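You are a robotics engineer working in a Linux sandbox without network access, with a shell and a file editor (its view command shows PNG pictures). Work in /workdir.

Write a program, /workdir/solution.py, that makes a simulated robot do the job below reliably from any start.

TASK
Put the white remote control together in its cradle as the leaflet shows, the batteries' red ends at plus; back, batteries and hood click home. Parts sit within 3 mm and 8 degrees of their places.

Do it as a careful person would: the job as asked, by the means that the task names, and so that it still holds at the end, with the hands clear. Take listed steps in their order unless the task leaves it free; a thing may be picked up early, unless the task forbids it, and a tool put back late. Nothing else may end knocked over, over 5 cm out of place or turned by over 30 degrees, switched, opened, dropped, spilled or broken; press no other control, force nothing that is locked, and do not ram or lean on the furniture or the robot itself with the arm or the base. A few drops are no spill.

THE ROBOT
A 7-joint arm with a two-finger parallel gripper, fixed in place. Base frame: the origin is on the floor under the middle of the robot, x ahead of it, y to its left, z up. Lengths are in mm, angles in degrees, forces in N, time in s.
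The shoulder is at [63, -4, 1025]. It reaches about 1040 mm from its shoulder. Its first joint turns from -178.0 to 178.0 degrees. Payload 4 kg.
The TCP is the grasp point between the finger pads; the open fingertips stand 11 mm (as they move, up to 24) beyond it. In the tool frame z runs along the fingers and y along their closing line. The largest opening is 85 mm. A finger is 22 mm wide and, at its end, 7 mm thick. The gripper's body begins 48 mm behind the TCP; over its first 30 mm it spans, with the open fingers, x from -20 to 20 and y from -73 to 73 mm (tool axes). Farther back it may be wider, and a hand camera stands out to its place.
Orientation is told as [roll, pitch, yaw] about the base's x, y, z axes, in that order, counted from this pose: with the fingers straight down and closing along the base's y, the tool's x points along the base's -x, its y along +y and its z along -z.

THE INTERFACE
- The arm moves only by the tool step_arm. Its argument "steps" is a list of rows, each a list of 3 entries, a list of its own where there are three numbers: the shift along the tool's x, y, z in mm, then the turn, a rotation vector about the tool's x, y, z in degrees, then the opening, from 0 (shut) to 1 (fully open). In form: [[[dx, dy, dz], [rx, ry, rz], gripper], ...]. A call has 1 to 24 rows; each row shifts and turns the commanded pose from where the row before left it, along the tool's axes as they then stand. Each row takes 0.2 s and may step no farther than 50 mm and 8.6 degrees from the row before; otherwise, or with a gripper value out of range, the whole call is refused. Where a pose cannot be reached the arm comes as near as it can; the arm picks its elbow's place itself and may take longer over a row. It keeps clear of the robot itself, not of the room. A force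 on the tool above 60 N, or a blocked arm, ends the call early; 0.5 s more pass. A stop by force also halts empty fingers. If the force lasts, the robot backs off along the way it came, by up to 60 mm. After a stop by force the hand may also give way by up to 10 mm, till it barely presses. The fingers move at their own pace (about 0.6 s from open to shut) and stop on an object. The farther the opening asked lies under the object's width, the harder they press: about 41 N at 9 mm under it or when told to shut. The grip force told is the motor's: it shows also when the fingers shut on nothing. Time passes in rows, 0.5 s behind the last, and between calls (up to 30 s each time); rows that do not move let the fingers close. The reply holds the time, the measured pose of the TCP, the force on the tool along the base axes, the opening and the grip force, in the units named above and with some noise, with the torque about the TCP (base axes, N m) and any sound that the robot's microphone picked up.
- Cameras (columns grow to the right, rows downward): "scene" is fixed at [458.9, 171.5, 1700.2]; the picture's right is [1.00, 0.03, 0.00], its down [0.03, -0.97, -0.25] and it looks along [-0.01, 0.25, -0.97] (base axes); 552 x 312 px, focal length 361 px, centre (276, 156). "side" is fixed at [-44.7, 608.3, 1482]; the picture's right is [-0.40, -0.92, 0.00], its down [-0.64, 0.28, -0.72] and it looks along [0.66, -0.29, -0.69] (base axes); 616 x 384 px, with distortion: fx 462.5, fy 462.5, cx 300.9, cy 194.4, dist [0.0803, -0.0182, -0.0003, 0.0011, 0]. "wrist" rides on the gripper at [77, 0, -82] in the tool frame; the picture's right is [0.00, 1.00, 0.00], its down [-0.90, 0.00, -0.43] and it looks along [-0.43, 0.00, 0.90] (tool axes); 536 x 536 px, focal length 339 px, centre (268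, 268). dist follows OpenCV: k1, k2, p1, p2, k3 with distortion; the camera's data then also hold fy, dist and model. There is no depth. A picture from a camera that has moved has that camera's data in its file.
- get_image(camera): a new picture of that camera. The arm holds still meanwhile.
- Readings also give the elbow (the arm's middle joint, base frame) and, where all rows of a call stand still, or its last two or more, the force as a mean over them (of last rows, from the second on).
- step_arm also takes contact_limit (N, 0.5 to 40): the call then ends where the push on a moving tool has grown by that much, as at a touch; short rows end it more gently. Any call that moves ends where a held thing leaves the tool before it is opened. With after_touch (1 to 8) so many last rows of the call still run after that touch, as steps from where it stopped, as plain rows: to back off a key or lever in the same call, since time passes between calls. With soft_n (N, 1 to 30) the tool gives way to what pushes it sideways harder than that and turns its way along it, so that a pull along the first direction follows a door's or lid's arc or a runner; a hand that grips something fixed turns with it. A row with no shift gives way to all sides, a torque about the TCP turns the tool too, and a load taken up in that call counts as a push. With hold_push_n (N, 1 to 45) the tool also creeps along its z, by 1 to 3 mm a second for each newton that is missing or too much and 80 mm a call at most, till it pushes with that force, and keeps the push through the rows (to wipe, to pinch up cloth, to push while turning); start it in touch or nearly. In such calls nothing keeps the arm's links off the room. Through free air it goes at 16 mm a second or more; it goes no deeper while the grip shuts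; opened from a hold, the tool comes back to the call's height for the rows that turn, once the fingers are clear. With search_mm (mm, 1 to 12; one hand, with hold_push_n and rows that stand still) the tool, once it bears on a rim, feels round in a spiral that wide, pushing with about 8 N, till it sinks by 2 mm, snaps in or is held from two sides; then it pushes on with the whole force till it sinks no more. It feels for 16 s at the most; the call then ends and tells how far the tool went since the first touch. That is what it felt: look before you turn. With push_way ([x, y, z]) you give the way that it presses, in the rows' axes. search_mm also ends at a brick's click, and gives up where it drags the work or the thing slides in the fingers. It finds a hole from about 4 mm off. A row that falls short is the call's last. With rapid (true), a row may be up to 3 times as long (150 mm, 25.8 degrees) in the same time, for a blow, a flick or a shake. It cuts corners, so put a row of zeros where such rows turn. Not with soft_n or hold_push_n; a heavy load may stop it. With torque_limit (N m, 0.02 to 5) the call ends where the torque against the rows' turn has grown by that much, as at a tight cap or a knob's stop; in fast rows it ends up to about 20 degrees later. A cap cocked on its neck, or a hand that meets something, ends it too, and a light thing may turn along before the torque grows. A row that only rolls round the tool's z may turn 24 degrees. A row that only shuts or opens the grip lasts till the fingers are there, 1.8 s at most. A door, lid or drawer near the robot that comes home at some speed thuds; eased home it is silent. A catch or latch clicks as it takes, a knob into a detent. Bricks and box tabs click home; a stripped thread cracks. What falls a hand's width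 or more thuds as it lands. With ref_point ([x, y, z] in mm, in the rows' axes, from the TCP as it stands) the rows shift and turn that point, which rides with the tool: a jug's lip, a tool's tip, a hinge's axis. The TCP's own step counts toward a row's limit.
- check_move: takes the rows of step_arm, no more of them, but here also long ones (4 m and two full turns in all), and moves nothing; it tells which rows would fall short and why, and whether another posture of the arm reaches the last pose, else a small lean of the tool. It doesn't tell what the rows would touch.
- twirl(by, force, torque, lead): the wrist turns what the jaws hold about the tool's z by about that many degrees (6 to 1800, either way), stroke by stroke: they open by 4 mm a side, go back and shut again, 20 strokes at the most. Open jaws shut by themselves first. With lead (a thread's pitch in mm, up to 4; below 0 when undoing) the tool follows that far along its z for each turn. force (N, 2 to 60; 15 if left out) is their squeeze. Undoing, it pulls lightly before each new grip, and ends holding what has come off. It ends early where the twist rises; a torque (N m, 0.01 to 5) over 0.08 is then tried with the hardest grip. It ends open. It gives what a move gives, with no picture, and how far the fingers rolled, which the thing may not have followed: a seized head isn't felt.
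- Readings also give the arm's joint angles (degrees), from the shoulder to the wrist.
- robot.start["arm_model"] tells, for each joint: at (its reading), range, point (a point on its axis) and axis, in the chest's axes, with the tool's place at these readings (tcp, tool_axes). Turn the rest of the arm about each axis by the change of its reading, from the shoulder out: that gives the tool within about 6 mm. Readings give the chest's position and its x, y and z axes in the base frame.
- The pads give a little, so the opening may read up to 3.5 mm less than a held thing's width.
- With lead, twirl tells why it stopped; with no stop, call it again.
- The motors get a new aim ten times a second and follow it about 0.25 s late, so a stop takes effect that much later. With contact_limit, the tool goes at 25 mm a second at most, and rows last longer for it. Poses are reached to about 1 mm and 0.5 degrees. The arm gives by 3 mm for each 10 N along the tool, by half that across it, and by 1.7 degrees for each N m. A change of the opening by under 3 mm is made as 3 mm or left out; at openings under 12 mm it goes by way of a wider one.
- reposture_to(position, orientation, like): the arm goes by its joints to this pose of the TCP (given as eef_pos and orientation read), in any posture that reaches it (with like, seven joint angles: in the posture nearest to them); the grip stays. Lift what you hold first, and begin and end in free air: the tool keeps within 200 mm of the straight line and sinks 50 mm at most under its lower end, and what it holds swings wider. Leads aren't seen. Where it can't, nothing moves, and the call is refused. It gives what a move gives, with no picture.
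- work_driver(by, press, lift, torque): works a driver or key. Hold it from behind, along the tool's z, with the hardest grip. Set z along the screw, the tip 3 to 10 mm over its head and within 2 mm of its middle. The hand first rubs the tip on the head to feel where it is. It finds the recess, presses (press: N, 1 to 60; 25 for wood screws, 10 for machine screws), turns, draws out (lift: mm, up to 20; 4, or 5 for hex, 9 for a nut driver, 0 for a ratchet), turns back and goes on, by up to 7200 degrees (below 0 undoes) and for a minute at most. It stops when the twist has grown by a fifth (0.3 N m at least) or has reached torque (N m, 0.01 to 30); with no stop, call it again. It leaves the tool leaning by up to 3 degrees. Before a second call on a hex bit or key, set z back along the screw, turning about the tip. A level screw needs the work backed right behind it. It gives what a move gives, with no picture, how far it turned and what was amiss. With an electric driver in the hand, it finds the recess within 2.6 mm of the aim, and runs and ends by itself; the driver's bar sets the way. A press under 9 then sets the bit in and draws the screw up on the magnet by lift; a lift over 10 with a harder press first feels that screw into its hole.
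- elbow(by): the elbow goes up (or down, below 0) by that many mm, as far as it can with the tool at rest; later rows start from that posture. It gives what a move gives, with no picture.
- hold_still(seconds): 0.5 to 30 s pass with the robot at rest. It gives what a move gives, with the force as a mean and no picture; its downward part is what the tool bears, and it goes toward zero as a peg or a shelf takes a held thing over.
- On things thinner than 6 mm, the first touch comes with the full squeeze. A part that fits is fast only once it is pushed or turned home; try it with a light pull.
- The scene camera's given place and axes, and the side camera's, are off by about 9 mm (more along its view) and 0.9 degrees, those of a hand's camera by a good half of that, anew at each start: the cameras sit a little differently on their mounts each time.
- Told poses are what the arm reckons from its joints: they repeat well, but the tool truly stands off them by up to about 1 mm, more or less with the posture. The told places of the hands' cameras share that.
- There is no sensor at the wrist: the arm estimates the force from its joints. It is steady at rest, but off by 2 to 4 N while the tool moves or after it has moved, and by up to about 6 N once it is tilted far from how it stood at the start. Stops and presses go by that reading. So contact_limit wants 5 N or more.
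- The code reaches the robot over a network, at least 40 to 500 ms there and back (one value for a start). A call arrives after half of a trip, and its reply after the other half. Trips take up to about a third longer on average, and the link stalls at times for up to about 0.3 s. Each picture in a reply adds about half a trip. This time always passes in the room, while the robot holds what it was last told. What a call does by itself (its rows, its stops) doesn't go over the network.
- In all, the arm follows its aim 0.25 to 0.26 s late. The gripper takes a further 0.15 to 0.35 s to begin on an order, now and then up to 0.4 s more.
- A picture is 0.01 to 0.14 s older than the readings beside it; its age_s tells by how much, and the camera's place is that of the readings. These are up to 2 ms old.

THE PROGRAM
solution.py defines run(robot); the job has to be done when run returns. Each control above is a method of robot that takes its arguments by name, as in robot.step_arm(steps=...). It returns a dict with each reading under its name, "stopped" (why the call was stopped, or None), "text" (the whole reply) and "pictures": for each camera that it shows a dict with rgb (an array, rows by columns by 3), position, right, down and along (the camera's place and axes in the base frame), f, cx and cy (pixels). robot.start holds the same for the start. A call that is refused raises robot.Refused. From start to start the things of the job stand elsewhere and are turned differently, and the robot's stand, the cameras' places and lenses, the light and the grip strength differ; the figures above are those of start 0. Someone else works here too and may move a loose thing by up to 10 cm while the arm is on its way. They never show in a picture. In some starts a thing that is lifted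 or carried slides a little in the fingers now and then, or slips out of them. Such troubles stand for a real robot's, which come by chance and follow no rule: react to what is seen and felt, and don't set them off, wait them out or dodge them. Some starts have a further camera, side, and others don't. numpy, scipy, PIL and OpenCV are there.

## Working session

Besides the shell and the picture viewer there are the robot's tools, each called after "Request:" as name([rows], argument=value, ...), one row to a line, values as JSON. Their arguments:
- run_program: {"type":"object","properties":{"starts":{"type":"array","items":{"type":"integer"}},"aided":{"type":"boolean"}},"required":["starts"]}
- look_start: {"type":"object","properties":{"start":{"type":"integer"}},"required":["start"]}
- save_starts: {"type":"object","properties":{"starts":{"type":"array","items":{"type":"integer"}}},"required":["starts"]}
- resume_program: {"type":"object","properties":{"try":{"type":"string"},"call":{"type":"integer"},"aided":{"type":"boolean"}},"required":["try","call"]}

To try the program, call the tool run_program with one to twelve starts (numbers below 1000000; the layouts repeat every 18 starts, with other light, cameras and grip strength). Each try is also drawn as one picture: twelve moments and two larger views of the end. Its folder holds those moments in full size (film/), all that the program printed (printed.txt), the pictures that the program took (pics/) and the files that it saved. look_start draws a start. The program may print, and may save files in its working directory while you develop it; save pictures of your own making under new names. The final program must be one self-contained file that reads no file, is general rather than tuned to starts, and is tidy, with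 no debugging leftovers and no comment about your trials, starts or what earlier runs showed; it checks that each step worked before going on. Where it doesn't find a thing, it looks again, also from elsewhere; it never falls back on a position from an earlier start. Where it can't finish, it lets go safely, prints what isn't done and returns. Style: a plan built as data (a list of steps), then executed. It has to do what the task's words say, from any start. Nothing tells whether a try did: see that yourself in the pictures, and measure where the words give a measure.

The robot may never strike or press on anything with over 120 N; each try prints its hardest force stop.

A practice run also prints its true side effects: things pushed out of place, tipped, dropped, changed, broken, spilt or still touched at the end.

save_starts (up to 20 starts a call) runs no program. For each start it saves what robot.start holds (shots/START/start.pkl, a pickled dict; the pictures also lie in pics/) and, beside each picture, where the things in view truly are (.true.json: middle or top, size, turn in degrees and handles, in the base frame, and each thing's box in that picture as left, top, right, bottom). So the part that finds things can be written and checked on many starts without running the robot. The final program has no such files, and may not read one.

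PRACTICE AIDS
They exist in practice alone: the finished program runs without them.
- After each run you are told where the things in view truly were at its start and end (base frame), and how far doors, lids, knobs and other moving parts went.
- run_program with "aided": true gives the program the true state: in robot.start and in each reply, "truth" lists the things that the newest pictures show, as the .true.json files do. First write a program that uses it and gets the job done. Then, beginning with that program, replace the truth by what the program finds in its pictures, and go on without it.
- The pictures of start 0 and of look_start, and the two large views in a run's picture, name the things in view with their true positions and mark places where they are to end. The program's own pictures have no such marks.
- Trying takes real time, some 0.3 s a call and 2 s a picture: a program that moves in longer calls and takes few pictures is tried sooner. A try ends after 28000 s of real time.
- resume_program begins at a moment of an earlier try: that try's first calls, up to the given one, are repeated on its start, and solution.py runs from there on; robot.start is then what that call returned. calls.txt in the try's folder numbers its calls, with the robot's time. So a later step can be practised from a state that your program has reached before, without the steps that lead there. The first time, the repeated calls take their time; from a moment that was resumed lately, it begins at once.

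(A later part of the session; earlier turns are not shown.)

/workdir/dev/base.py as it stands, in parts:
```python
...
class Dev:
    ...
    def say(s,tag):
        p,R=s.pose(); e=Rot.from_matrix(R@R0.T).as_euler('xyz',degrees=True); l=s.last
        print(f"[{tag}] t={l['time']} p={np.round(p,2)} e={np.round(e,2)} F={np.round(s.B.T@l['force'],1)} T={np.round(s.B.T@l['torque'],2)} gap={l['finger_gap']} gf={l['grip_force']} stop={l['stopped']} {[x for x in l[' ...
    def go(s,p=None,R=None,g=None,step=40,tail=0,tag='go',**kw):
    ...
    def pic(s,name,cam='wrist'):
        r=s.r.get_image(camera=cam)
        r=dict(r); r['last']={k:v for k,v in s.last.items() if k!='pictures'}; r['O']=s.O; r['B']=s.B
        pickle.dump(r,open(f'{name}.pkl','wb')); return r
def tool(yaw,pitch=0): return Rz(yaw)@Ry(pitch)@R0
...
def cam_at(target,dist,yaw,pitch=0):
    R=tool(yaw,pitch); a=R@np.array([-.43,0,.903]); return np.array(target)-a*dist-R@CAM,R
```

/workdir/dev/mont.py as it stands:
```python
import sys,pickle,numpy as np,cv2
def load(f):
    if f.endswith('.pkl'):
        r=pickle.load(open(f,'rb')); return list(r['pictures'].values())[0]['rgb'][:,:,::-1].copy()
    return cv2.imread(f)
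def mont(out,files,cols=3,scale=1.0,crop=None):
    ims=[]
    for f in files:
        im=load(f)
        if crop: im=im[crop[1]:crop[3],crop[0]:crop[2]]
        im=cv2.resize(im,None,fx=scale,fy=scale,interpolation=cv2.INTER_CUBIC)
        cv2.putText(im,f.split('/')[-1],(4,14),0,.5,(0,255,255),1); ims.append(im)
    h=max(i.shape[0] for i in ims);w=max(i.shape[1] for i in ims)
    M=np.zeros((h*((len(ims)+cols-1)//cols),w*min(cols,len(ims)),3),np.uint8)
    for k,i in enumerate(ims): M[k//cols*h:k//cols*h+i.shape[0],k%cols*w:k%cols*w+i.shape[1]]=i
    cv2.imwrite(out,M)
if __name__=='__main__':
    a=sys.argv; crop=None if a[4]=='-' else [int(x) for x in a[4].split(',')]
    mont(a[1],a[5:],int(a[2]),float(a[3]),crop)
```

View /workdir/pics/m.png

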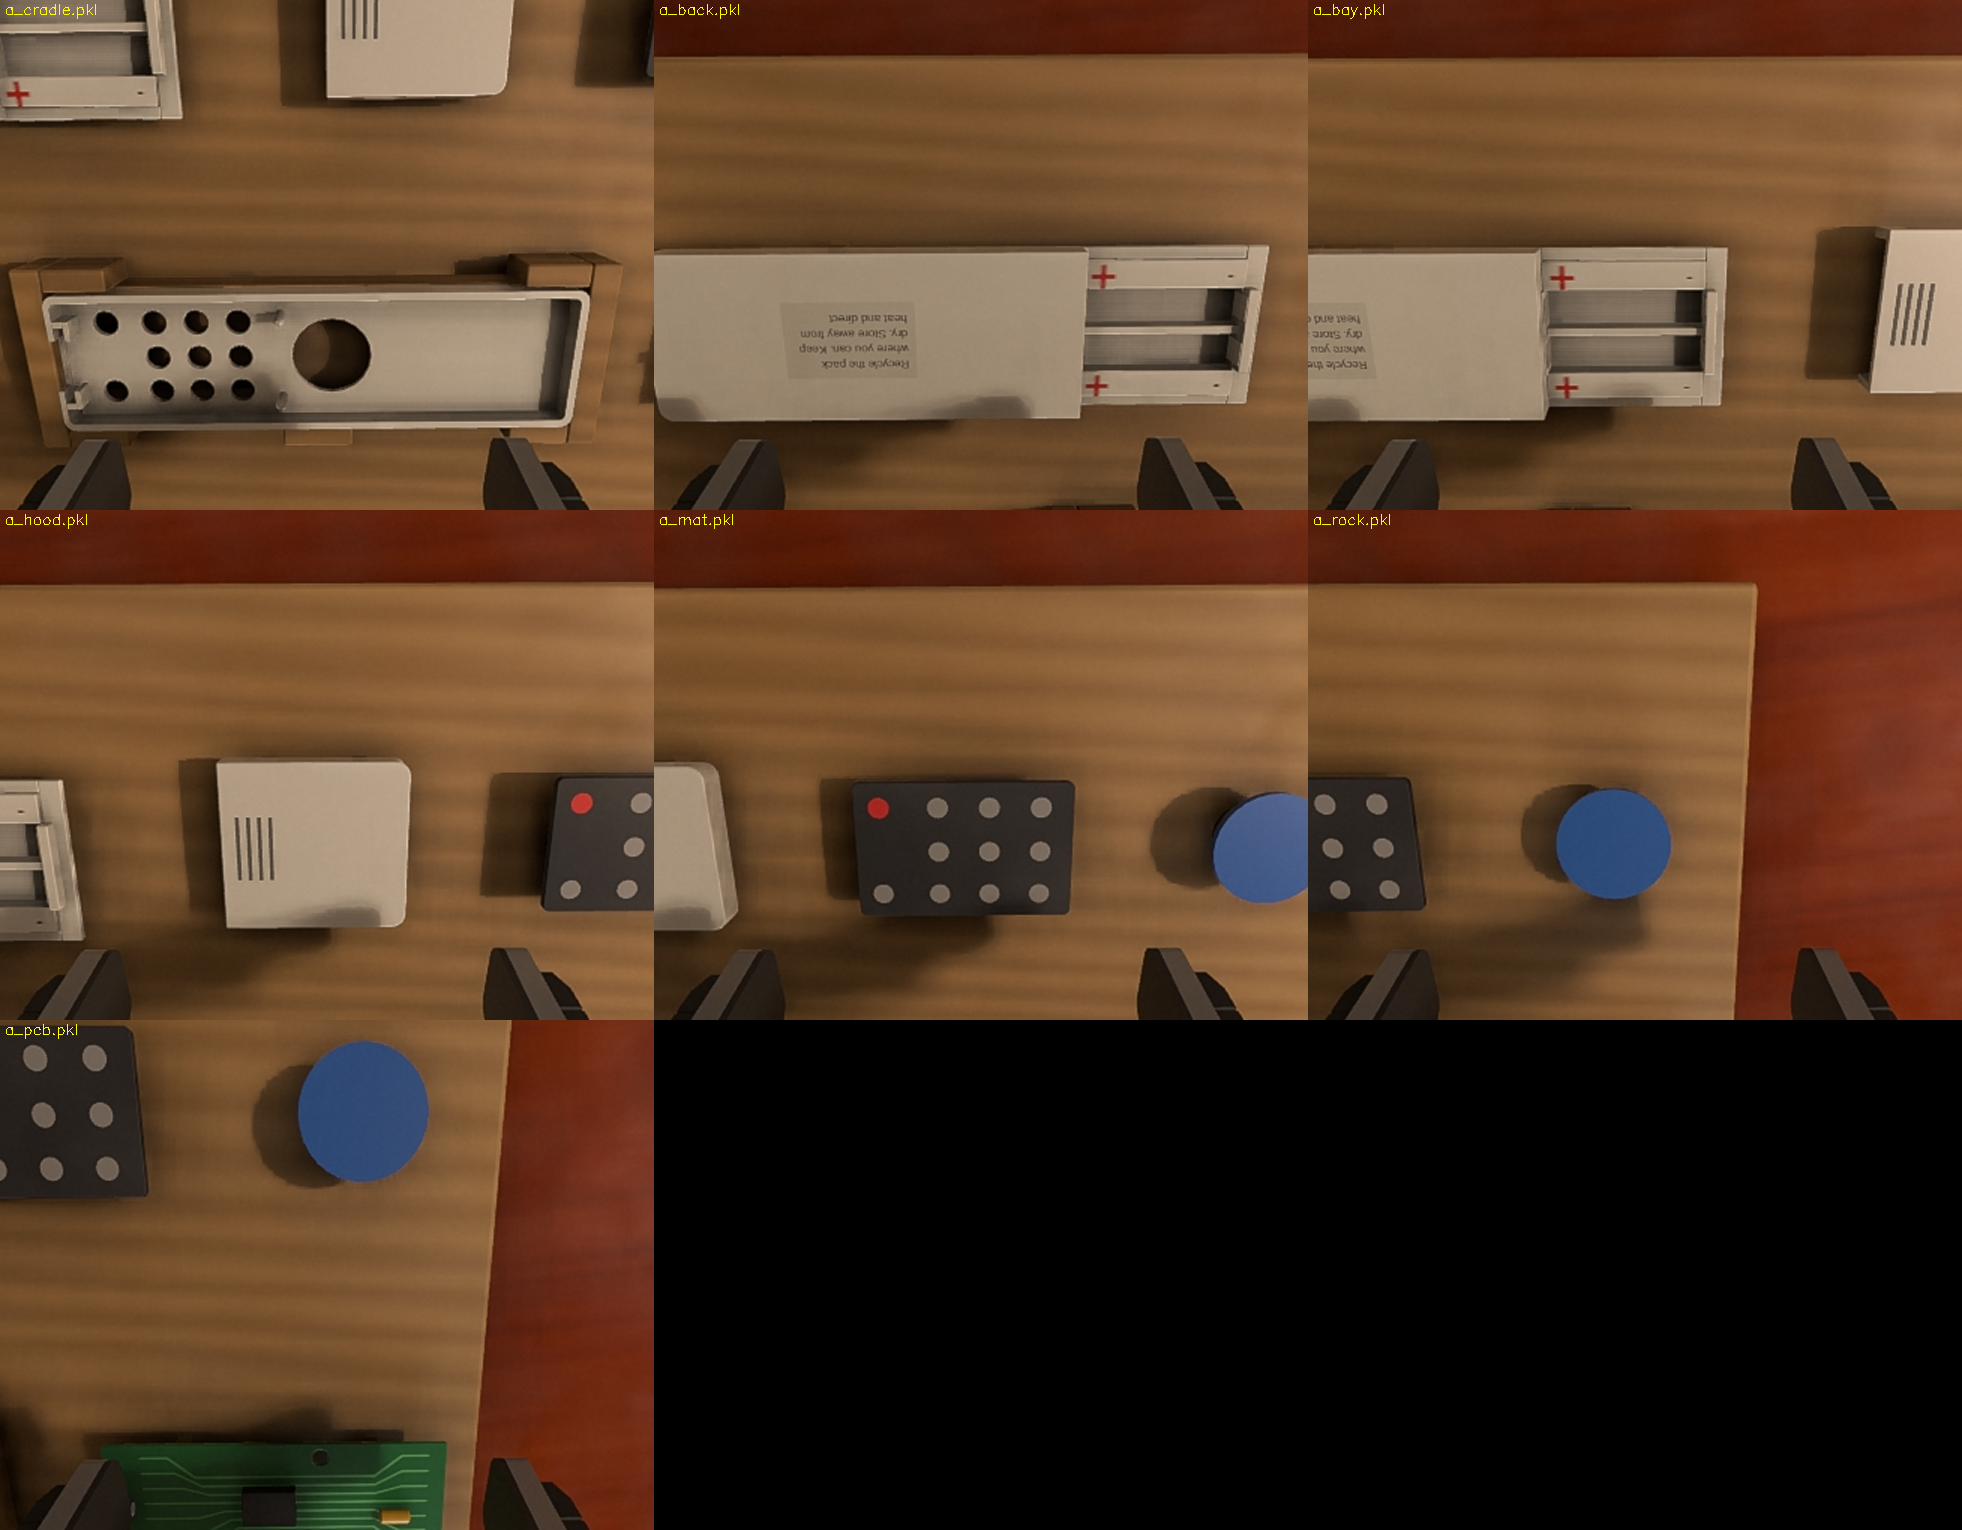

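View /workdir/pics/m2.png

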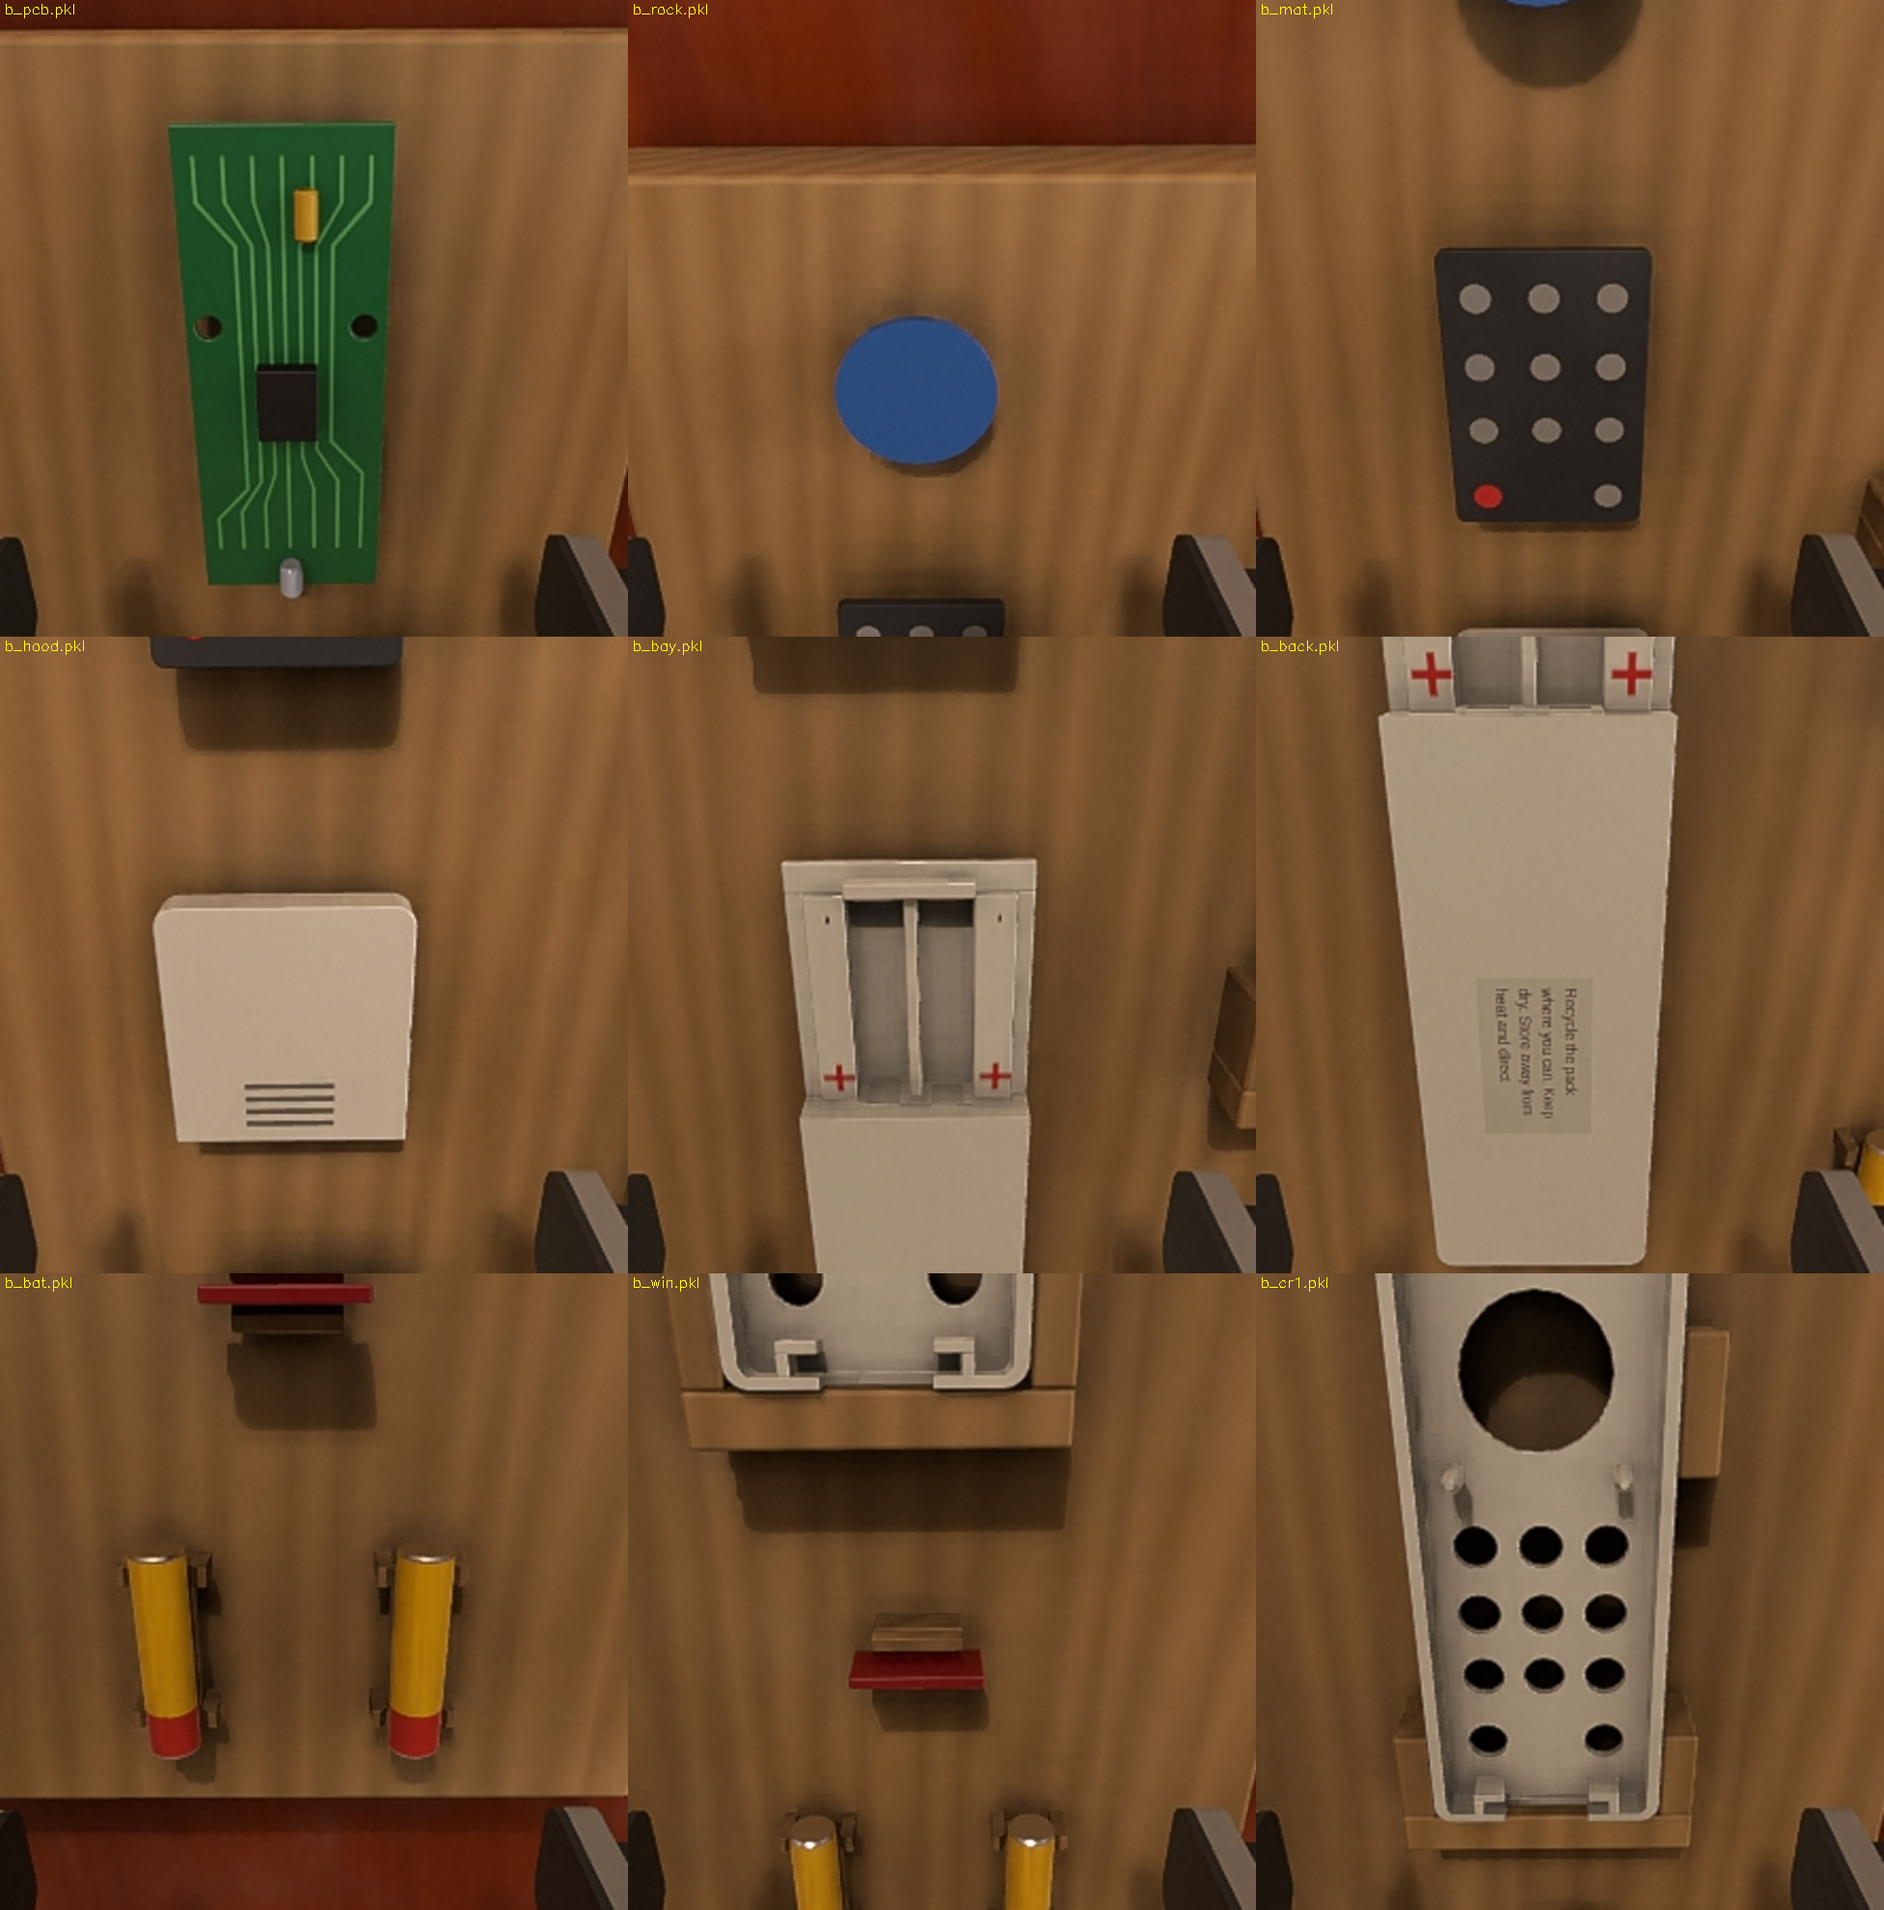

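```bash
cd /workdir && cat > /tmp/lay2.py <<'E'
import json,glob,numpy as np,pickle
rel={'round blue rocker':(-210,-105),'black key mat':(-125,-105),'green circuit board':(-185,5),'red window':(140,5),'back shell':(125,-100),'white battery hood':(-30,-105),'front shell':(0,0)}
a=np.radians(-45);B=np.array([[np.cos(a),-np.sin(a)],[np.sin(a),np.cos(a)]])
out={}
for s in range(18):
    O=[]
    for f in glob.glob(f'shots/{s}/pics/*.true.json'):
        for t in json.load(open(f))['things']:
            if t['name'] in rel: O.append(np.array(t['centre'][:2])-B@rel[t['name']]); yaw=t['yaw']; 
    O=np.mean(O,0); out[s]=O.tolist()
    st=pickle.load(open(f'shots/{s}/start.pkl','rb'))
    ax=np.array(st['arm_model']['point'][0][:2])
    r={k.split()[-1][:4]:int(np.linalg.norm(O+B@v-ax)) for k,v in list(rel.items())+[('x bat1',(205,-20)),('x bat2',(205,30)),('x bay',(-60,0)),('x slot',(82,0))]}
    print(s,np.round(O,1),'axis in board',np.round(B.T@(ax-O)),yaw,st['chest position'],st['joint angles'],r)
json.dump(out,open('dev/origins.json','w'))
E
python3 /tmp/lay2.py
```

```text
0 [555.1 456.1] axis in board [ -28. -673.] -45.0 [0.0, 0.0, 1024.7] [34.8, 14.3, -9.4, 81.0, 2.3, 84.9, 135.9] {'rock': 596, 'mat': 575, 'boar': 695, 'wind': 698, 'shel': 673, 'hood': 567, 'bat1': 692, 'bat2': 740, 'bay': 673, 'slot': 681}
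1 [448.8 420.8] axis in board [  23. -573.] -45.0 [0.1, -0.1, 1024.8] [3.3, 16.1, -33.7, 85.3, 8.9, 81.3, 142.8] {'rock': 522, 'mat': 490, 'boar': 613, 'wind': 589, 'shel': 572, 'hood': 470, 'bat1': 581, 'bat2': 629, 'bay': 578, 'slot': 575}
2 [449.1 350. ] axis in board [ -28. -523.] -45.0 [0.2, -0.2, 1024.8] [24.4, 26.8, -16.1, 73.0, 7.2, 81.2, 140.0] {'rock': 455, 'mat': 428, 'boar': 550, 'wind': 553, 'shel': 523, 'hood': 417, 'bat1': 553, 'bat2': 599, 'bay': 523, 'slot': 534}
3 [448.8 562.1] axis in board [ 123. -672.] -45.0 [-0.1, -0.1, 1024.9] [65.2, 4.8, -0.4, 91.5, 0.0, 83.6, 114.5] {'rock': 657, 'mat': 619, 'boar': 743, 'wind': 677, 'shel': 683, 'hood': 587, 'bat1': 657, 'bat2': 707, 'bay': 696, 'slot': 673}
4 [413.6 385.4] axis in board [  23. -523.] -45.0 [-0.2, 0.0, 1024.7] [14.3, 14.3, -22.6, 78.7, 5.4, 88.0, 143.6] {'rock': 477, 'mat': 442, 'boar': 566, 'wind': 540, 'shel': 523, 'hood': 420, 'bat1': 534, 'bat2': 581, 'bay': 529, 'slot': 525}
5 [413.6 526.8] axis in board [ 123. -623.] -45.0 [0.2, -0.0, 1024.7] [13.3, 18.1, -24.6, 79.6, 7.5, 83.9, 142.3] {'rock': 615, 'mat': 573, 'boar': 698, 'wind': 627, 'shel': 634, 'hood': 539, 'bat1': 608, 'bat2': 657, 'bay': 648, 'slot': 623}
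6 [342.8 526.8] axis in board [ 173. -573.] -45.0 [-0.0, -0.1, 1024.9] [85.5, 7.8, -0.6, 91.5, 0.0, 80.7, 93.9] {'rock': 604, 'mat': 554, 'boar': 679, 'wind': 578, 'shel': 597, 'hood': 509, 'bat1': 553, 'bat2': 603, 'bay': 617, 'slot': 579}
7 [484.4 385.4] axis in board [ -28. -573.] -45.0 [-0.1, -0.0, 1024.9] [-42.9, 30.5, -84.7, 86.0, 30.4, 90.7, 139.5] {'rock': 501, 'mat': 477, 'boar': 598, 'wind': 601, 'shel': 573, 'hood': 467, 'bat1': 599, 'bat2': 645, 'bay': 573, 'slot': 583}
8 [519.6 420.8] axis in board [ -27. -623.] -45.0 [-0.1, 0.1, 1024.9] [73.9, 18.1, 0.1, 81.8, 0.1, 80.2, 106.3] {'rock': 548, 'mat': 526, 'boar': 647, 'wind': 649, 'shel': 623, 'hood': 517, 'bat1': 645, 'bat2': 692, 'bay': 623, 'slot': 632}
9 [342.8 456. ] axis in board [ 122. -522.] -45.0 [0.0, 0.0, 1024.8] [88.2, 7.9, -0.5, 89.3, 0.1, 82.7, 91.3] {'rock': 533, 'mat': 485, 'boar': 610, 'wind': 527, 'shel': 536, 'hood': 444, 'bat1': 509, 'bat2': 558, 'bay': 553, 'slot': 523}
10 [378.3 562.1] axis in board [ 172. -623.] -45.0 [-0.1, 0.2, 1024.8] [92.7, 8.6, -1.3, 87.3, 0.2, 84.0, 86.1] {'rock': 643, 'mat': 596, 'boar': 722, 'wind': 628, 'shel': 646, 'hood': 555, 'bat1': 603, 'bat2': 653, 'bay': 664, 'slot': 629}
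11 [413.6 526.8] axis in board [ 123. -623.] -45.0 [0.1, -0.0, 1024.8] [56.2, 11.9, -3.2, 91.9, 0.8, 76.1, 120.4] {'rock': 615, 'mat': 573, 'boar': 698, 'wind': 627, 'shel': 634, 'hood': 539, 'bat1': 608, 'bat2': 657, 'bay': 648, 'slot': 623}
12 [484.4 385.4] axis in board [ -28. -573.] -45.0 [0.0, -0.1, 1024.8] [36.2, 11.5, -7.8, 84.3, 1.6, 84.4, 136.0] {'rock': 501, 'mat': 477, 'boar': 598, 'wind': 601, 'shel': 573, 'hood': 467, 'bat1': 599, 'bat2': 645, 'bay': 573, 'slot': 583}
13 [413.5 597.6] axis in board [ 173. -673.] -45.0 [-0.0, -0.0, 1024.9] [91.6, 8.7, 0.0, 90.9, 0.0, 80.4, 88.4] {'rock': 684, 'mat': 640, 'boar': 766, 'wind': 678, 'shel': 694, 'hood': 602, 'bat1': 653, 'bat2': 703, 'bay': 711, 'slot': 678}
14 [519.5 491.5] axis in board [  23. -672.] -45.0 [-0.1, 0.2, 1024.7] [85.0, 7.6, -1.8, 88.2, 0.2, 84.1, 93.2] {'rock': 613, 'mat': 586, 'boar': 708, 'wind': 687, 'shel': 672, 'hood': 569, 'bat1': 677, 'bat2': 725, 'bay': 677, 'slot': 675}
15 [378.5 491.5] axis in board [ 122. -573.] -45.0 [0.1, -0.0, 1024.7] [-38.8, 23.6, -71.6, 90.7, 22.4, 82.0, 145.5] {'rock': 573, 'mat': 529, 'boar': 654, 'wind': 577, 'shel': 585, 'hood': 491, 'bat1': 558, 'bat2': 608, 'bay': 601, 'slot': 574}
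16 [484.5 526.8] axis in board [  72. -673.] -45.0 [-0.0, 0.1, 1024.7] [-12.4, 20.6, -48.8, 87.5, 15.7, 79.0, 142.4] {'rock': 634, 'mat': 600, 'boar': 724, 'wind': 681, 'shel': 676, 'hood': 576, 'bat1': 666, 'bat2': 715, 'bay': 685, 'slot': 672}
17 [342.8 456. ] axis in board [ 122. -522.] -45.0 [0.1, -0.0, 1025.0] [1.4, 27.2, -37.8, 77.8, 16.4, 80.6, 141.1] {'rock': 533, 'mat': 485, 'boar': 610, 'wind': 527, 'shel': 536, 'hood': 444, 'bat1': 509, 'bat2': 558, 'bay': 553, 'slot': 523}
```

```bash
cd /workdir && cat > dev/e2.py <<'E'
def run(robot):
    d=Dev(robot,O=[413.66,385.36,780]); d.say('start')
    d.go([0,-60,150],tool(0))
    def shot(nm,t,dist,yaw,pitch):
        p,R=cam_at(t,dist,yaw,pitch); d.go(p,R,tail=2,tag=nm); d.pic(nm)
    for yaw in (0,-90,-180):
        d.go([0,-30,120],tool(yaw))
        shot(f'c{yaw}_top',[20,0,10],200,yaw,25)
        shot(f'c{yaw}_mid',[20,0,10],150,yaw,0)
        shot(f'c{yaw}_slot',[55 if yaw==0 else 70,0,10],125,yaw,0)
        shot(f'c{yaw}_low',[40,0,10],160,yaw,-25)
        shot(f'c{yaw}_end',[-50,0,10],125,yaw,0)
        for nm,t in dict(bay=[65,-100,8],nose=[180,-100,8],bat=[205,5,5],win=[140,5,8],pcb=[-185,5,7],rock=[-210,-105,7],mat=[-125,-105,7],hood=[-30,-105,7]).items():
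            shot(f'{nm}{yaw}',t,125,yaw,0)
    d.go([0,-100,120],tool(-90)); d.go([0,-100,120],tool(0)); d.go([0,-100,120],tool(80))
    for nm,t in dict(bay=[65,-100,8],nose=[180,-100,8],rock=[-210,-105,7],mat=[-125,-105,7],hood=[-30,-105,7]).items():
        shot(f'{nm}_side',t,125,70,-40)
    d.go([0,-100,120],tool(0))
    for nm,t in dict(pcb=[-215,5,7],rock=[-210,-105,7]).items():
        shot(f'{nm}_side0',t,130,0,-40)
    d.go([0,-100,120],tool(0)); d.go([0,-100,120],tool(-90)); d.go([150,-50,120],tool(-180))
    for nm,t in dict(bat=[205,5,7],nose=[200,-100,7]).items():
        shot(f'{nm}_side180',t,130,-180,-40)
    d.go([150,-50,120],tool(-180))
E
cat dev/base.py dev/e2.py > solution.py
```

```text
(no output)
```

Request:
run_program(starts=[4])

```text
start 4: the program ran to its end; ended at 124 s after 108 calls; force stops 0; side effects: none; picture: runs/005_start4/film.png
truly, at the start (base frame, mm): round blue rocker middle [191.0, 460.0, 785.0], turned -45.0 degrees; black key mat middle [251.0, 400.0, 785.0], turned -45.0 degrees; green circuit board middle [286.0, 520.0, 789.0], turned -45.0 degrees; red window middle [516.0, 290.0, 788.0], turned -45.0 degrees; back shell middle [431.0, 226.0, 787.0], turned -45.0 degrees; yellow battery middle [544.0, 226.0, 785.0], turned -45.0 degrees; yellow battery middle [580.0, 262.0, 785.0], turned -45.0 degrees; white battery hood middle [318.0, 332.0, 784.0], turned -45.0 degrees; front shell middle [414.0, 385.0, 791.0], turned -45.0 degrees; thick cradle board middle [382.0, 354.0, 766.0], turned -45.0 degrees
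truly, at the end (base frame, mm): round blue rocker middle [191.0, 460.0, 785.0], turned -45.0 degrees; black key mat middle [251.0, 400.0, 785.0], turned -45.0 degrees; green circuit board middle [286.0, 520.0, 789.0], turned -45.0 degrees; red window middle [516.0, 290.0, 788.0], turned -45.0 degrees; back shell middle [431.0, 226.0, 787.0], turned -45.0 degrees; yellow battery middle [544.0, 226.0, 785.0], turned -45.0 degrees; yellow battery middle [580.0, 262.0, 785.0], turned -45.0 degrees; white battery hood middle [318.0, 332.0, 784.0], turned -45.0 degrees; front shell middle [414.0, 385.0, 791.0], turned -45.0 degrees; thick cradle board middle [382.0, 354.0, 766.0], turned -45.0 degrees; remote leaflet middle [584.0, 543.0, 873.0], turned -46.0 degrees
truly, parts that move: wipe pack lid turns from 0 (shut) to 150 (open) degrees: -0 at the start, -0 to -0 on the way, -0 at the end
-0.04] gap=85.2 gf=0.1 stop=None []
[go] t=87.0 p=[   0.42 -100.35  119.4 ] e=[-0.2  0.2  0. ] F=[-0.4 -0.1 -0.4] T=[-0.05 -0.01  0.02] gap=85.2 gf=0.0 stop=None []
[go] t=89.8 p=[  0.21 -99.86 119.9 ] e=[ 0.  -0.1 80.1] F=[-0.9  1.9  0.7] T=[-0.22 -0.02  0.02] gap=85.2 gf=0.0 stop=None []
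[bay_side] t=94.7 p=[  63.78 -102.62   48.  ] e=[ -0.5 -40.   70.3] F=[-0.7  0.7  0.8] T=[-0.25 -0.   -0.01] gap=85.2 gf=0.1 stop=None ['mean force: [0.25, 0.66, 1.1]']
[nose_side] t=96.4 p=[ 179.61 -102.47   47.1 ] e=[  0.1 -40.1  69.8] F=[-0.8  0.2  1.6] T=[-0.34  0.04 -0.02] gap=85.2 gf=0.0 stop=None ['mean force: [0.21, 0.67, 1.33]']
[rock_side] t=99.5 p=[-211.21 -108.34   46.6 ] e=[  0.1 -40.   69.8] F=[0.2 0.9 0.5] T=[-0.18  0.08 -0.01] gap=85.2 gf=0.0 stop=None ['mean force: [0.4, 0.95, 0.34]']
[mat_side] t=101.2 p=[-125.65 -107.49   46.8 ] e=[  0.1 -40.1  69.8] F=[-0.3 -0.4  0.7] T=[-0.11  0.1  -0.08] gap=85.2 gf=0.1 stop=None ['mean force: [-0.36, -0.47, 0.59]']
[hood_side] t=102.9 p=[ -30.9  -106.65   46.4 ] e=[  0.1 -40.   70.3] F=[-0.5 -0.2  0.2] T=[-0.18  0.01 -0.02] gap=85.2 gf=0.0 stop=None ['mean force: [-0.19, 0.03, 0.17]']
[go] t=105.6 p=[  0.21 -98.87 120.1 ] e=[-0.2  0.   0.1] F=[-0.3  0.7 -0.2] T=[-0.2  -0.04 -0.05] gap=85.2 gf=0.0 stop=None []
[pcb_side0] t=108.1 p=[-222.31    4.58   47.5 ] e=[ -0.3 -40.    0.1] F=[0.2 0.8 0.4] T=[-0.16  0.11 -0.14] gap=85.2 gf=0.1 stop=None ['mean force: [0.96, 0.83, 0.33]']
[rock_side0] t=109.8 p=[-216.59 -105.51   48.1 ] e=[  0.1 -40.1   0.1] F=[-0.5  0.1  0.8] T=[-0.03 -0.03 -0.04] gap=85.2 gf=0.1 stop=None ['mean force: [-0.81, -0.34, 0.41]']
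[go] t=112.0 p=[  -0.92 -100.71  120.1 ] e=[ 0.4 -0.1 -0.2] F=[0.1 0.8 0.4] T=[-0.23  0.13  0.09] gap=85.2 gf=0.1 stop=None []
[go] t=115.0 p=[  0.   -99.22 120.3 ] e=[ -0.1  -0.3 -90.2] F=[-0.8 -0.4 -1. ] T=[ 0.04 -0.04  0.02] gap=85.2 gf=0.1 stop=None []
[go] t=118.0 p=[150.9  -49.44 119.4 ] e=[   0.     0.  -179.8] F=[-0.2 -0.5 -0.1] T=[ 0.08 -0.08  0.09] gap=85.2 gf=0.0 stop=None []
[bat_side180] t=120.2 p=[212.13   4.86  48.5 ] e=[   0.   -39.7 -179.6] F=[-0.8  1.6  0.9] T=[-0.18 -0.21  0.15] gap=85.2 gf=0.0 stop=None ['mean force: [0.95, 1.33, 0.87]']
[nose_side180] t=121.8 p=[ 205.98 -100.14   48.8 ] e=[ 1.000e-01 -4.010e+01  1.798e+02] F=[-1.3  0.8  0.3] T=[-0.14 -0.    0.03] gap=85.2 gf=0.0 stop=None ['mean force: [-0.47, 1.28, 0.39]']
[go] t=123.7 p=[150.97 -49.79 120.  ] e=[ -0.3  -0.2 179.8] F=[ 1.1 -0.1 -1.2] T=[-0.02  0.19 -0.04] gap=85.2 gf=0.0 stop=None []
```

```bash
cd /workdir; R=runs/005_start4; grep -c "out of reach" $R/printed.txt; python3 dev/mont.py pics/m.png 3 1.9 100,170,436,380 $R/*_side*.pkl;  python3 dev/mont.py pics/m2.png 3 1.9 100,130,436,400 $R/c*_{slot,low}.pkl
```

```text
0
```

View /workdir/pics/m.png

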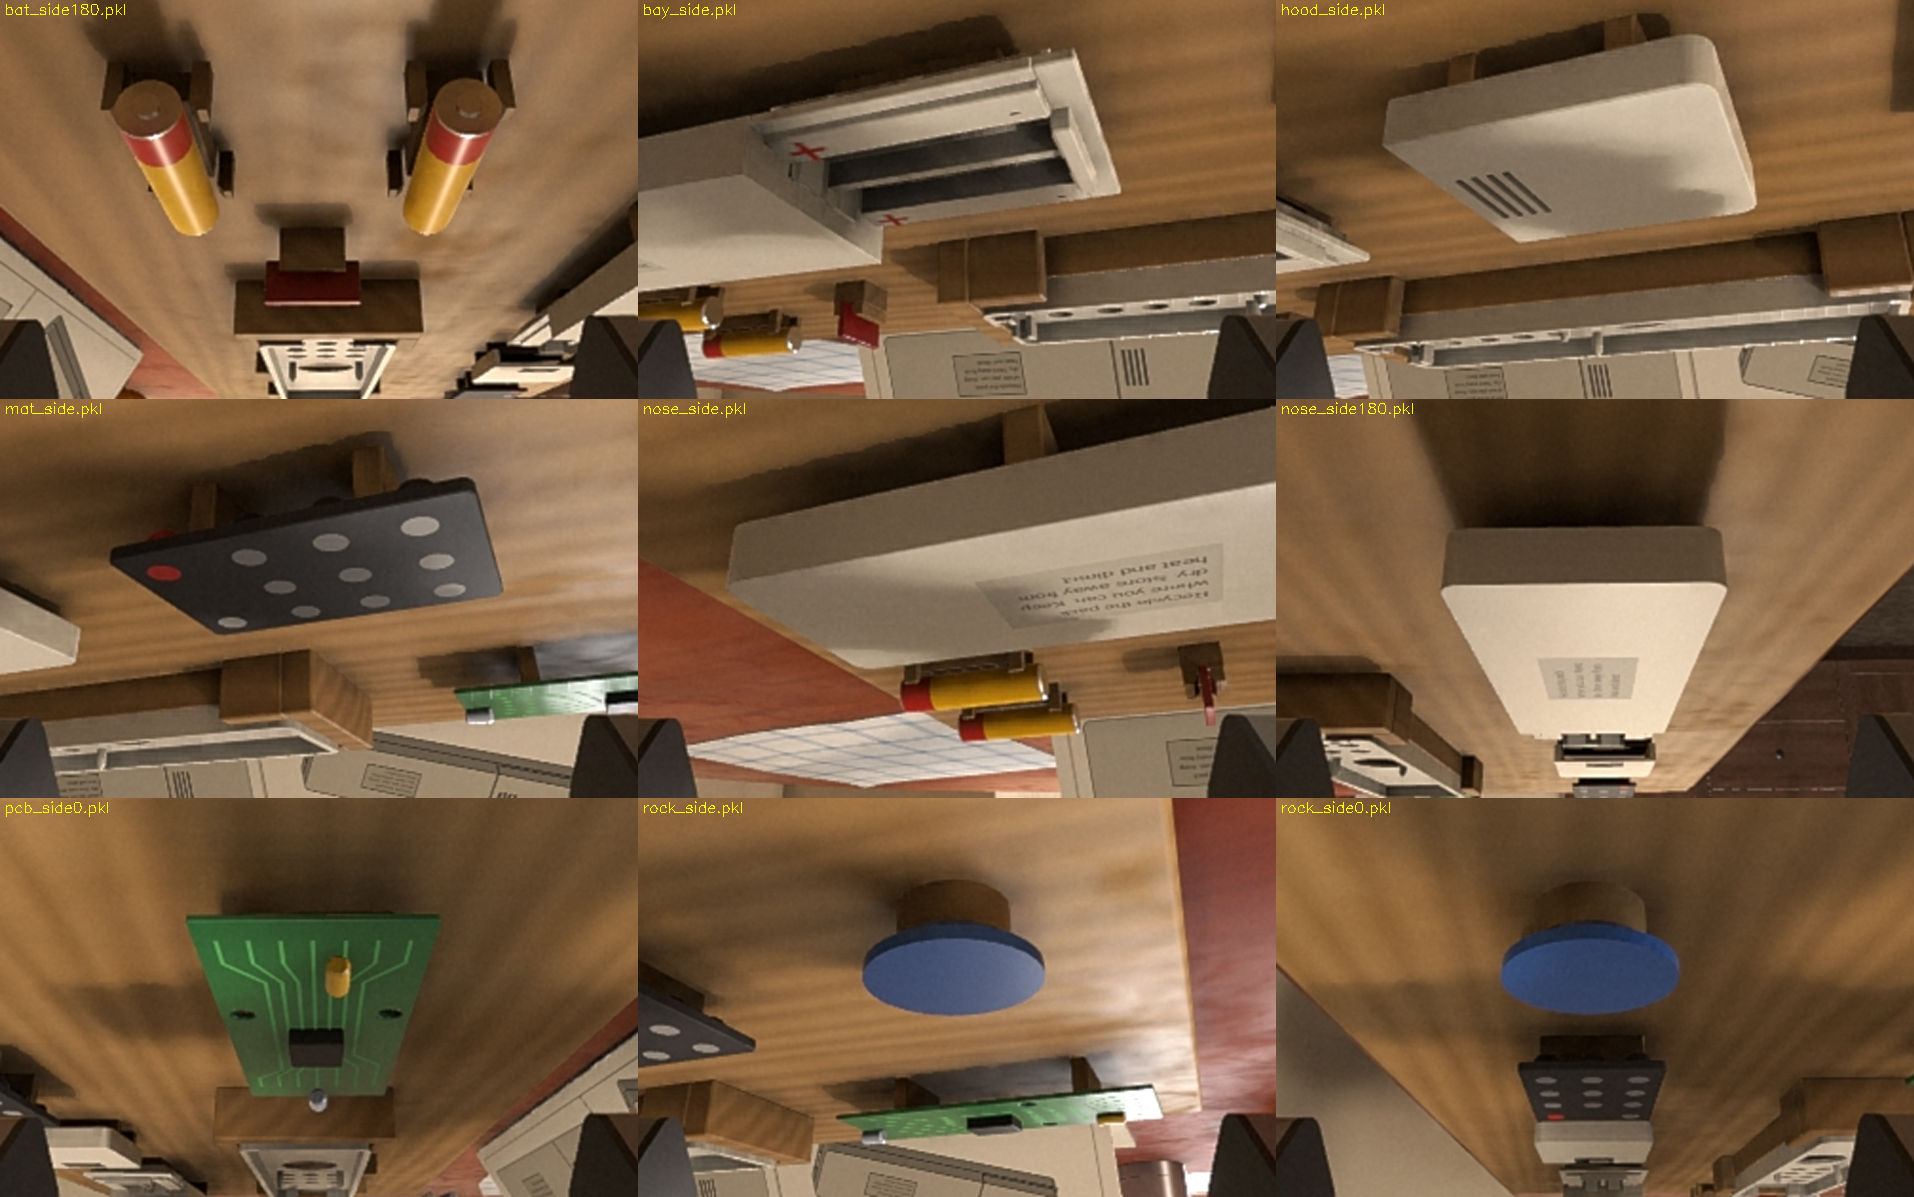

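View /workdir/pics/m2.png

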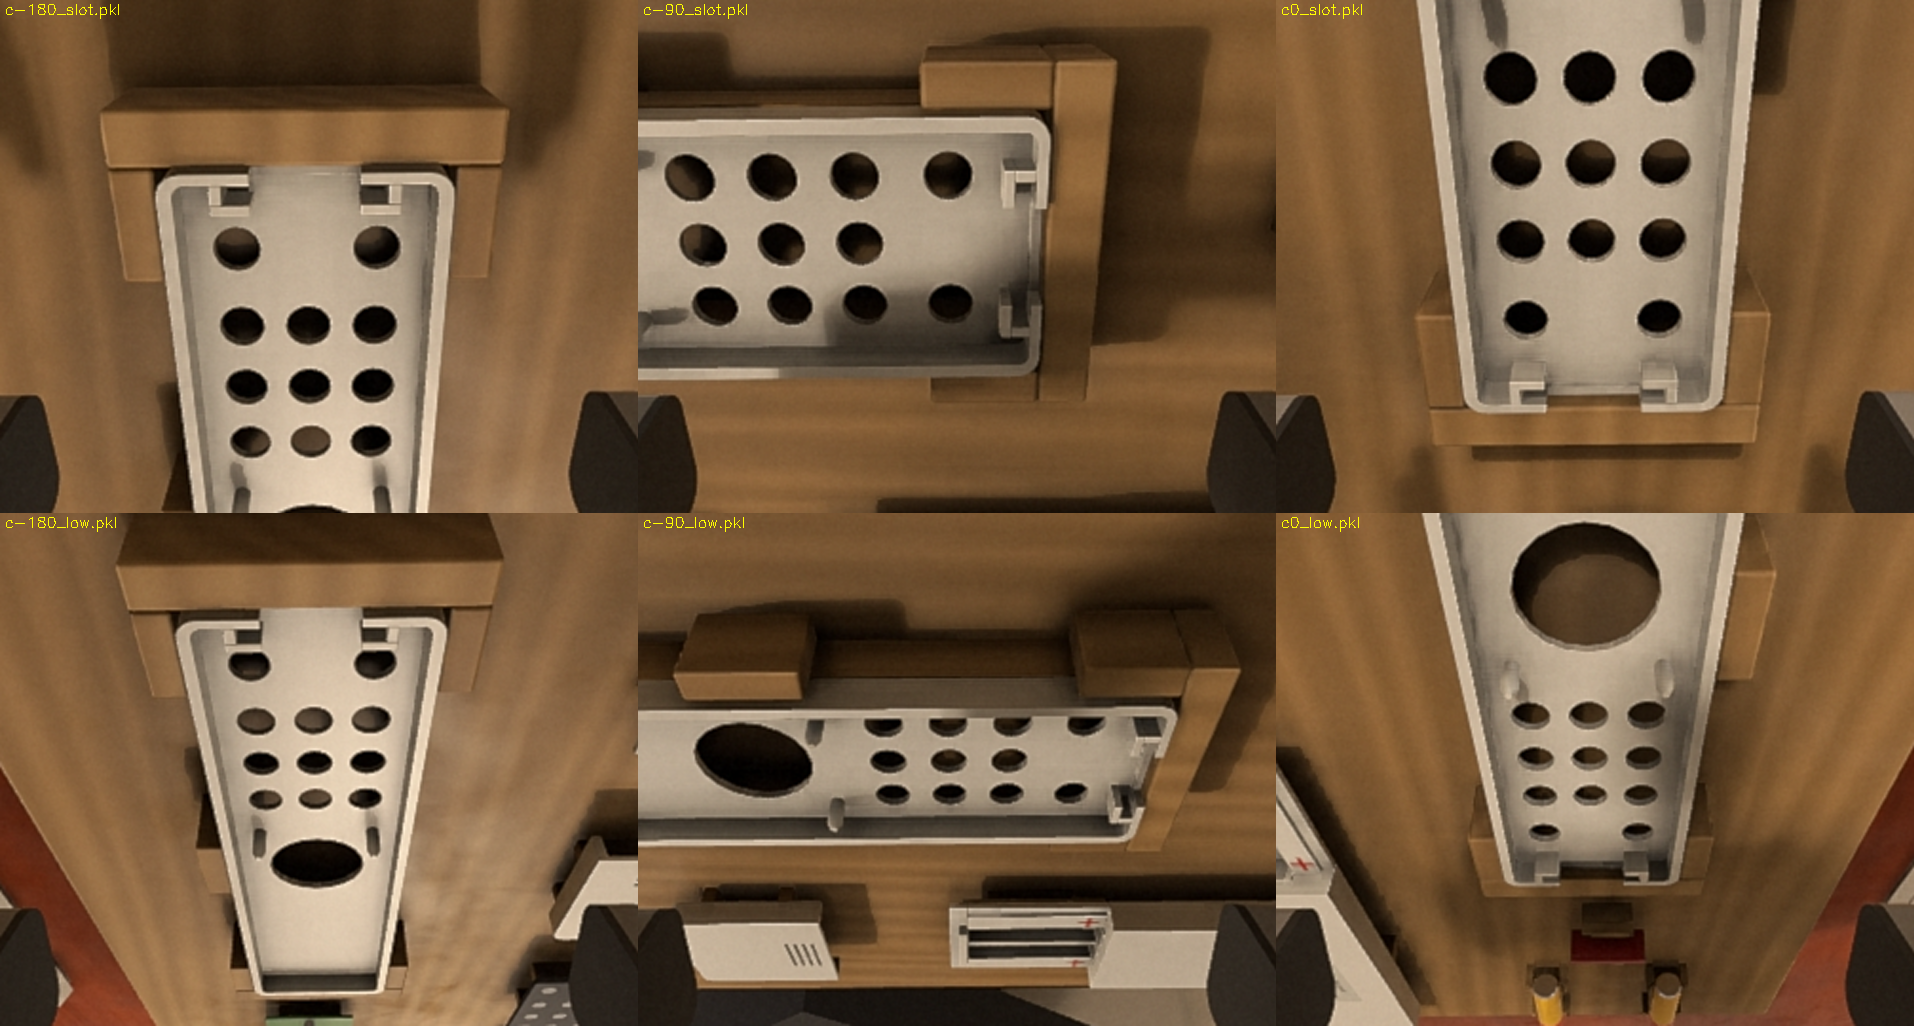

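```bash
cd /workdir && cat > dev/vis.py <<'E'
import pickle,numpy as np,cv2,glob,os
from scipy.spatial.transform import Rotation as Rot
from scipy.ndimage import map_coordinates
from scipy.optimize import least_squares
class V:
    def __init__(s,f):
        r=pickle.load(open(f,'rb')); p=r['pictures']['wrist']; s.name=os.path.basename(f)[:-4]; s.r=r
        s.rgb=p['rgb']; s.f=p['f']; s.c=np.array([p['cx'],p['cy']])-0.5
        B,O=r['B'],r['O']; s.t=B.T@(p['position']-O); R=B.T@np.stack([p['right'],p['down'],p['along']],1)
        u,_,vt=np.linalg.svd(R); s.R=u@vt
        s.gray=cv2.GaussianBlur(s.rgb.astype(np.float32).mean(2),(0,0),0.7)
    def cam(s,m): return s.t+s.R@m[:3], s.R@Rot.from_rotvec(np.radians(m[3:6])).as_matrix()
    def proj(s,P,m):
        t,R=s.cam(m); q=(np.asarray(P,float)-t)@R; f=s.f*(1+(m[6] if len(m)>6 else 0)/100); return q[...,:2]/q[...,2:]*f+s.c
    def back(s,px,z,m):
        t,R=s.cam(m); px=np.asarray(px,float); d=np.concatenate([(px-s.c)/s.f,np.ones(px.shape[:-1]+(1,))],-1)@R.T; return t+d*((z-t[2])/d[...,2:])
    def rect(s,m,z,u0,u1,v0,v1,k=8,grid=5):
        U,Vv=np.meshgrid(u0+(np.arange((u1-u0)*k)+.5)/k,v1-(np.arange((v1-v0)*k)+.5)/k)
        px=s.proj(np.stack([U,Vv,U*0+z],-1),m).astype(np.float32)
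        im=cv2.remap(s.rgb[:,:,::-1].copy(),px[...,0],px[...,1],cv2.INTER_CUBIC)
        if grid:
            o=im.copy()
            for u in range(int(np.ceil(u0/grid))*grid,u1+1,grid):
                cv2.line(o,(int((u-u0)*k),0),(int((u-u0)*k),o.shape[0]),(255,255,0),1)
            for v in range(int(np.ceil(v0/grid))*grid,v1+1,grid):
                cv2.line(o,(0,int((v1-v)*k)),(o.shape[1],int((v1-v)*k)),(255,255,0),1)
            im=cv2.addWeighted(im,.75,o,.25,0)
            for u in range(int(np.ceil(u0/10))*10,u1+1,10): cv2.putText(im,str(u),(int((u-u0)*k)+1,12),0,.4,(0,255,255),1)
            for v in range(int(np.ceil(v0/10))*10,v1+1,10): cv2.putText(im,str(v),(0,int((v1-v)*k)-2),0,.4,(0,255,255),1)
            cv2.putText(im,f'{s.name} z={z}',(30,im.shape[0]-6),0,.5,(0,255,0),1)
        return im
def grid(ims,cols,out):
    h=max(i.shape[0] for i in ims);w=max(i.shape[1] for i in ims)
    M=np.zeros((h*((len(ims)+cols-1)//cols),w*min(cols,len(ims)),3),np.uint8)
    for k,i in enumerate(ims): M[k//cols*h:k//cols*h+i.shape[0],k%cols*w:k%cols*w+i.shape[1]]=i
    cv2.imwrite(out,M)
E
cat > /tmp/c1.py <<'E'
import sys; sys.path.insert(0,'/workdir/dev')
from vis import *
Vs={v.name:v for v in map(V,sorted(glob.glob('/workdir/runs/005_start4/*.pkl')))}
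m=np.zeros(6)
grid([Vs[n].rect(m,8,-100,100,-35,35,k=4) for n in ['c0_top','c-90_top','c-180_top','c0_mid','c-90_mid','c-180_mid']],2,'/workdir/pics/m.png')
E
python3 /tmp/c1.py
```

```text
(no output)
```

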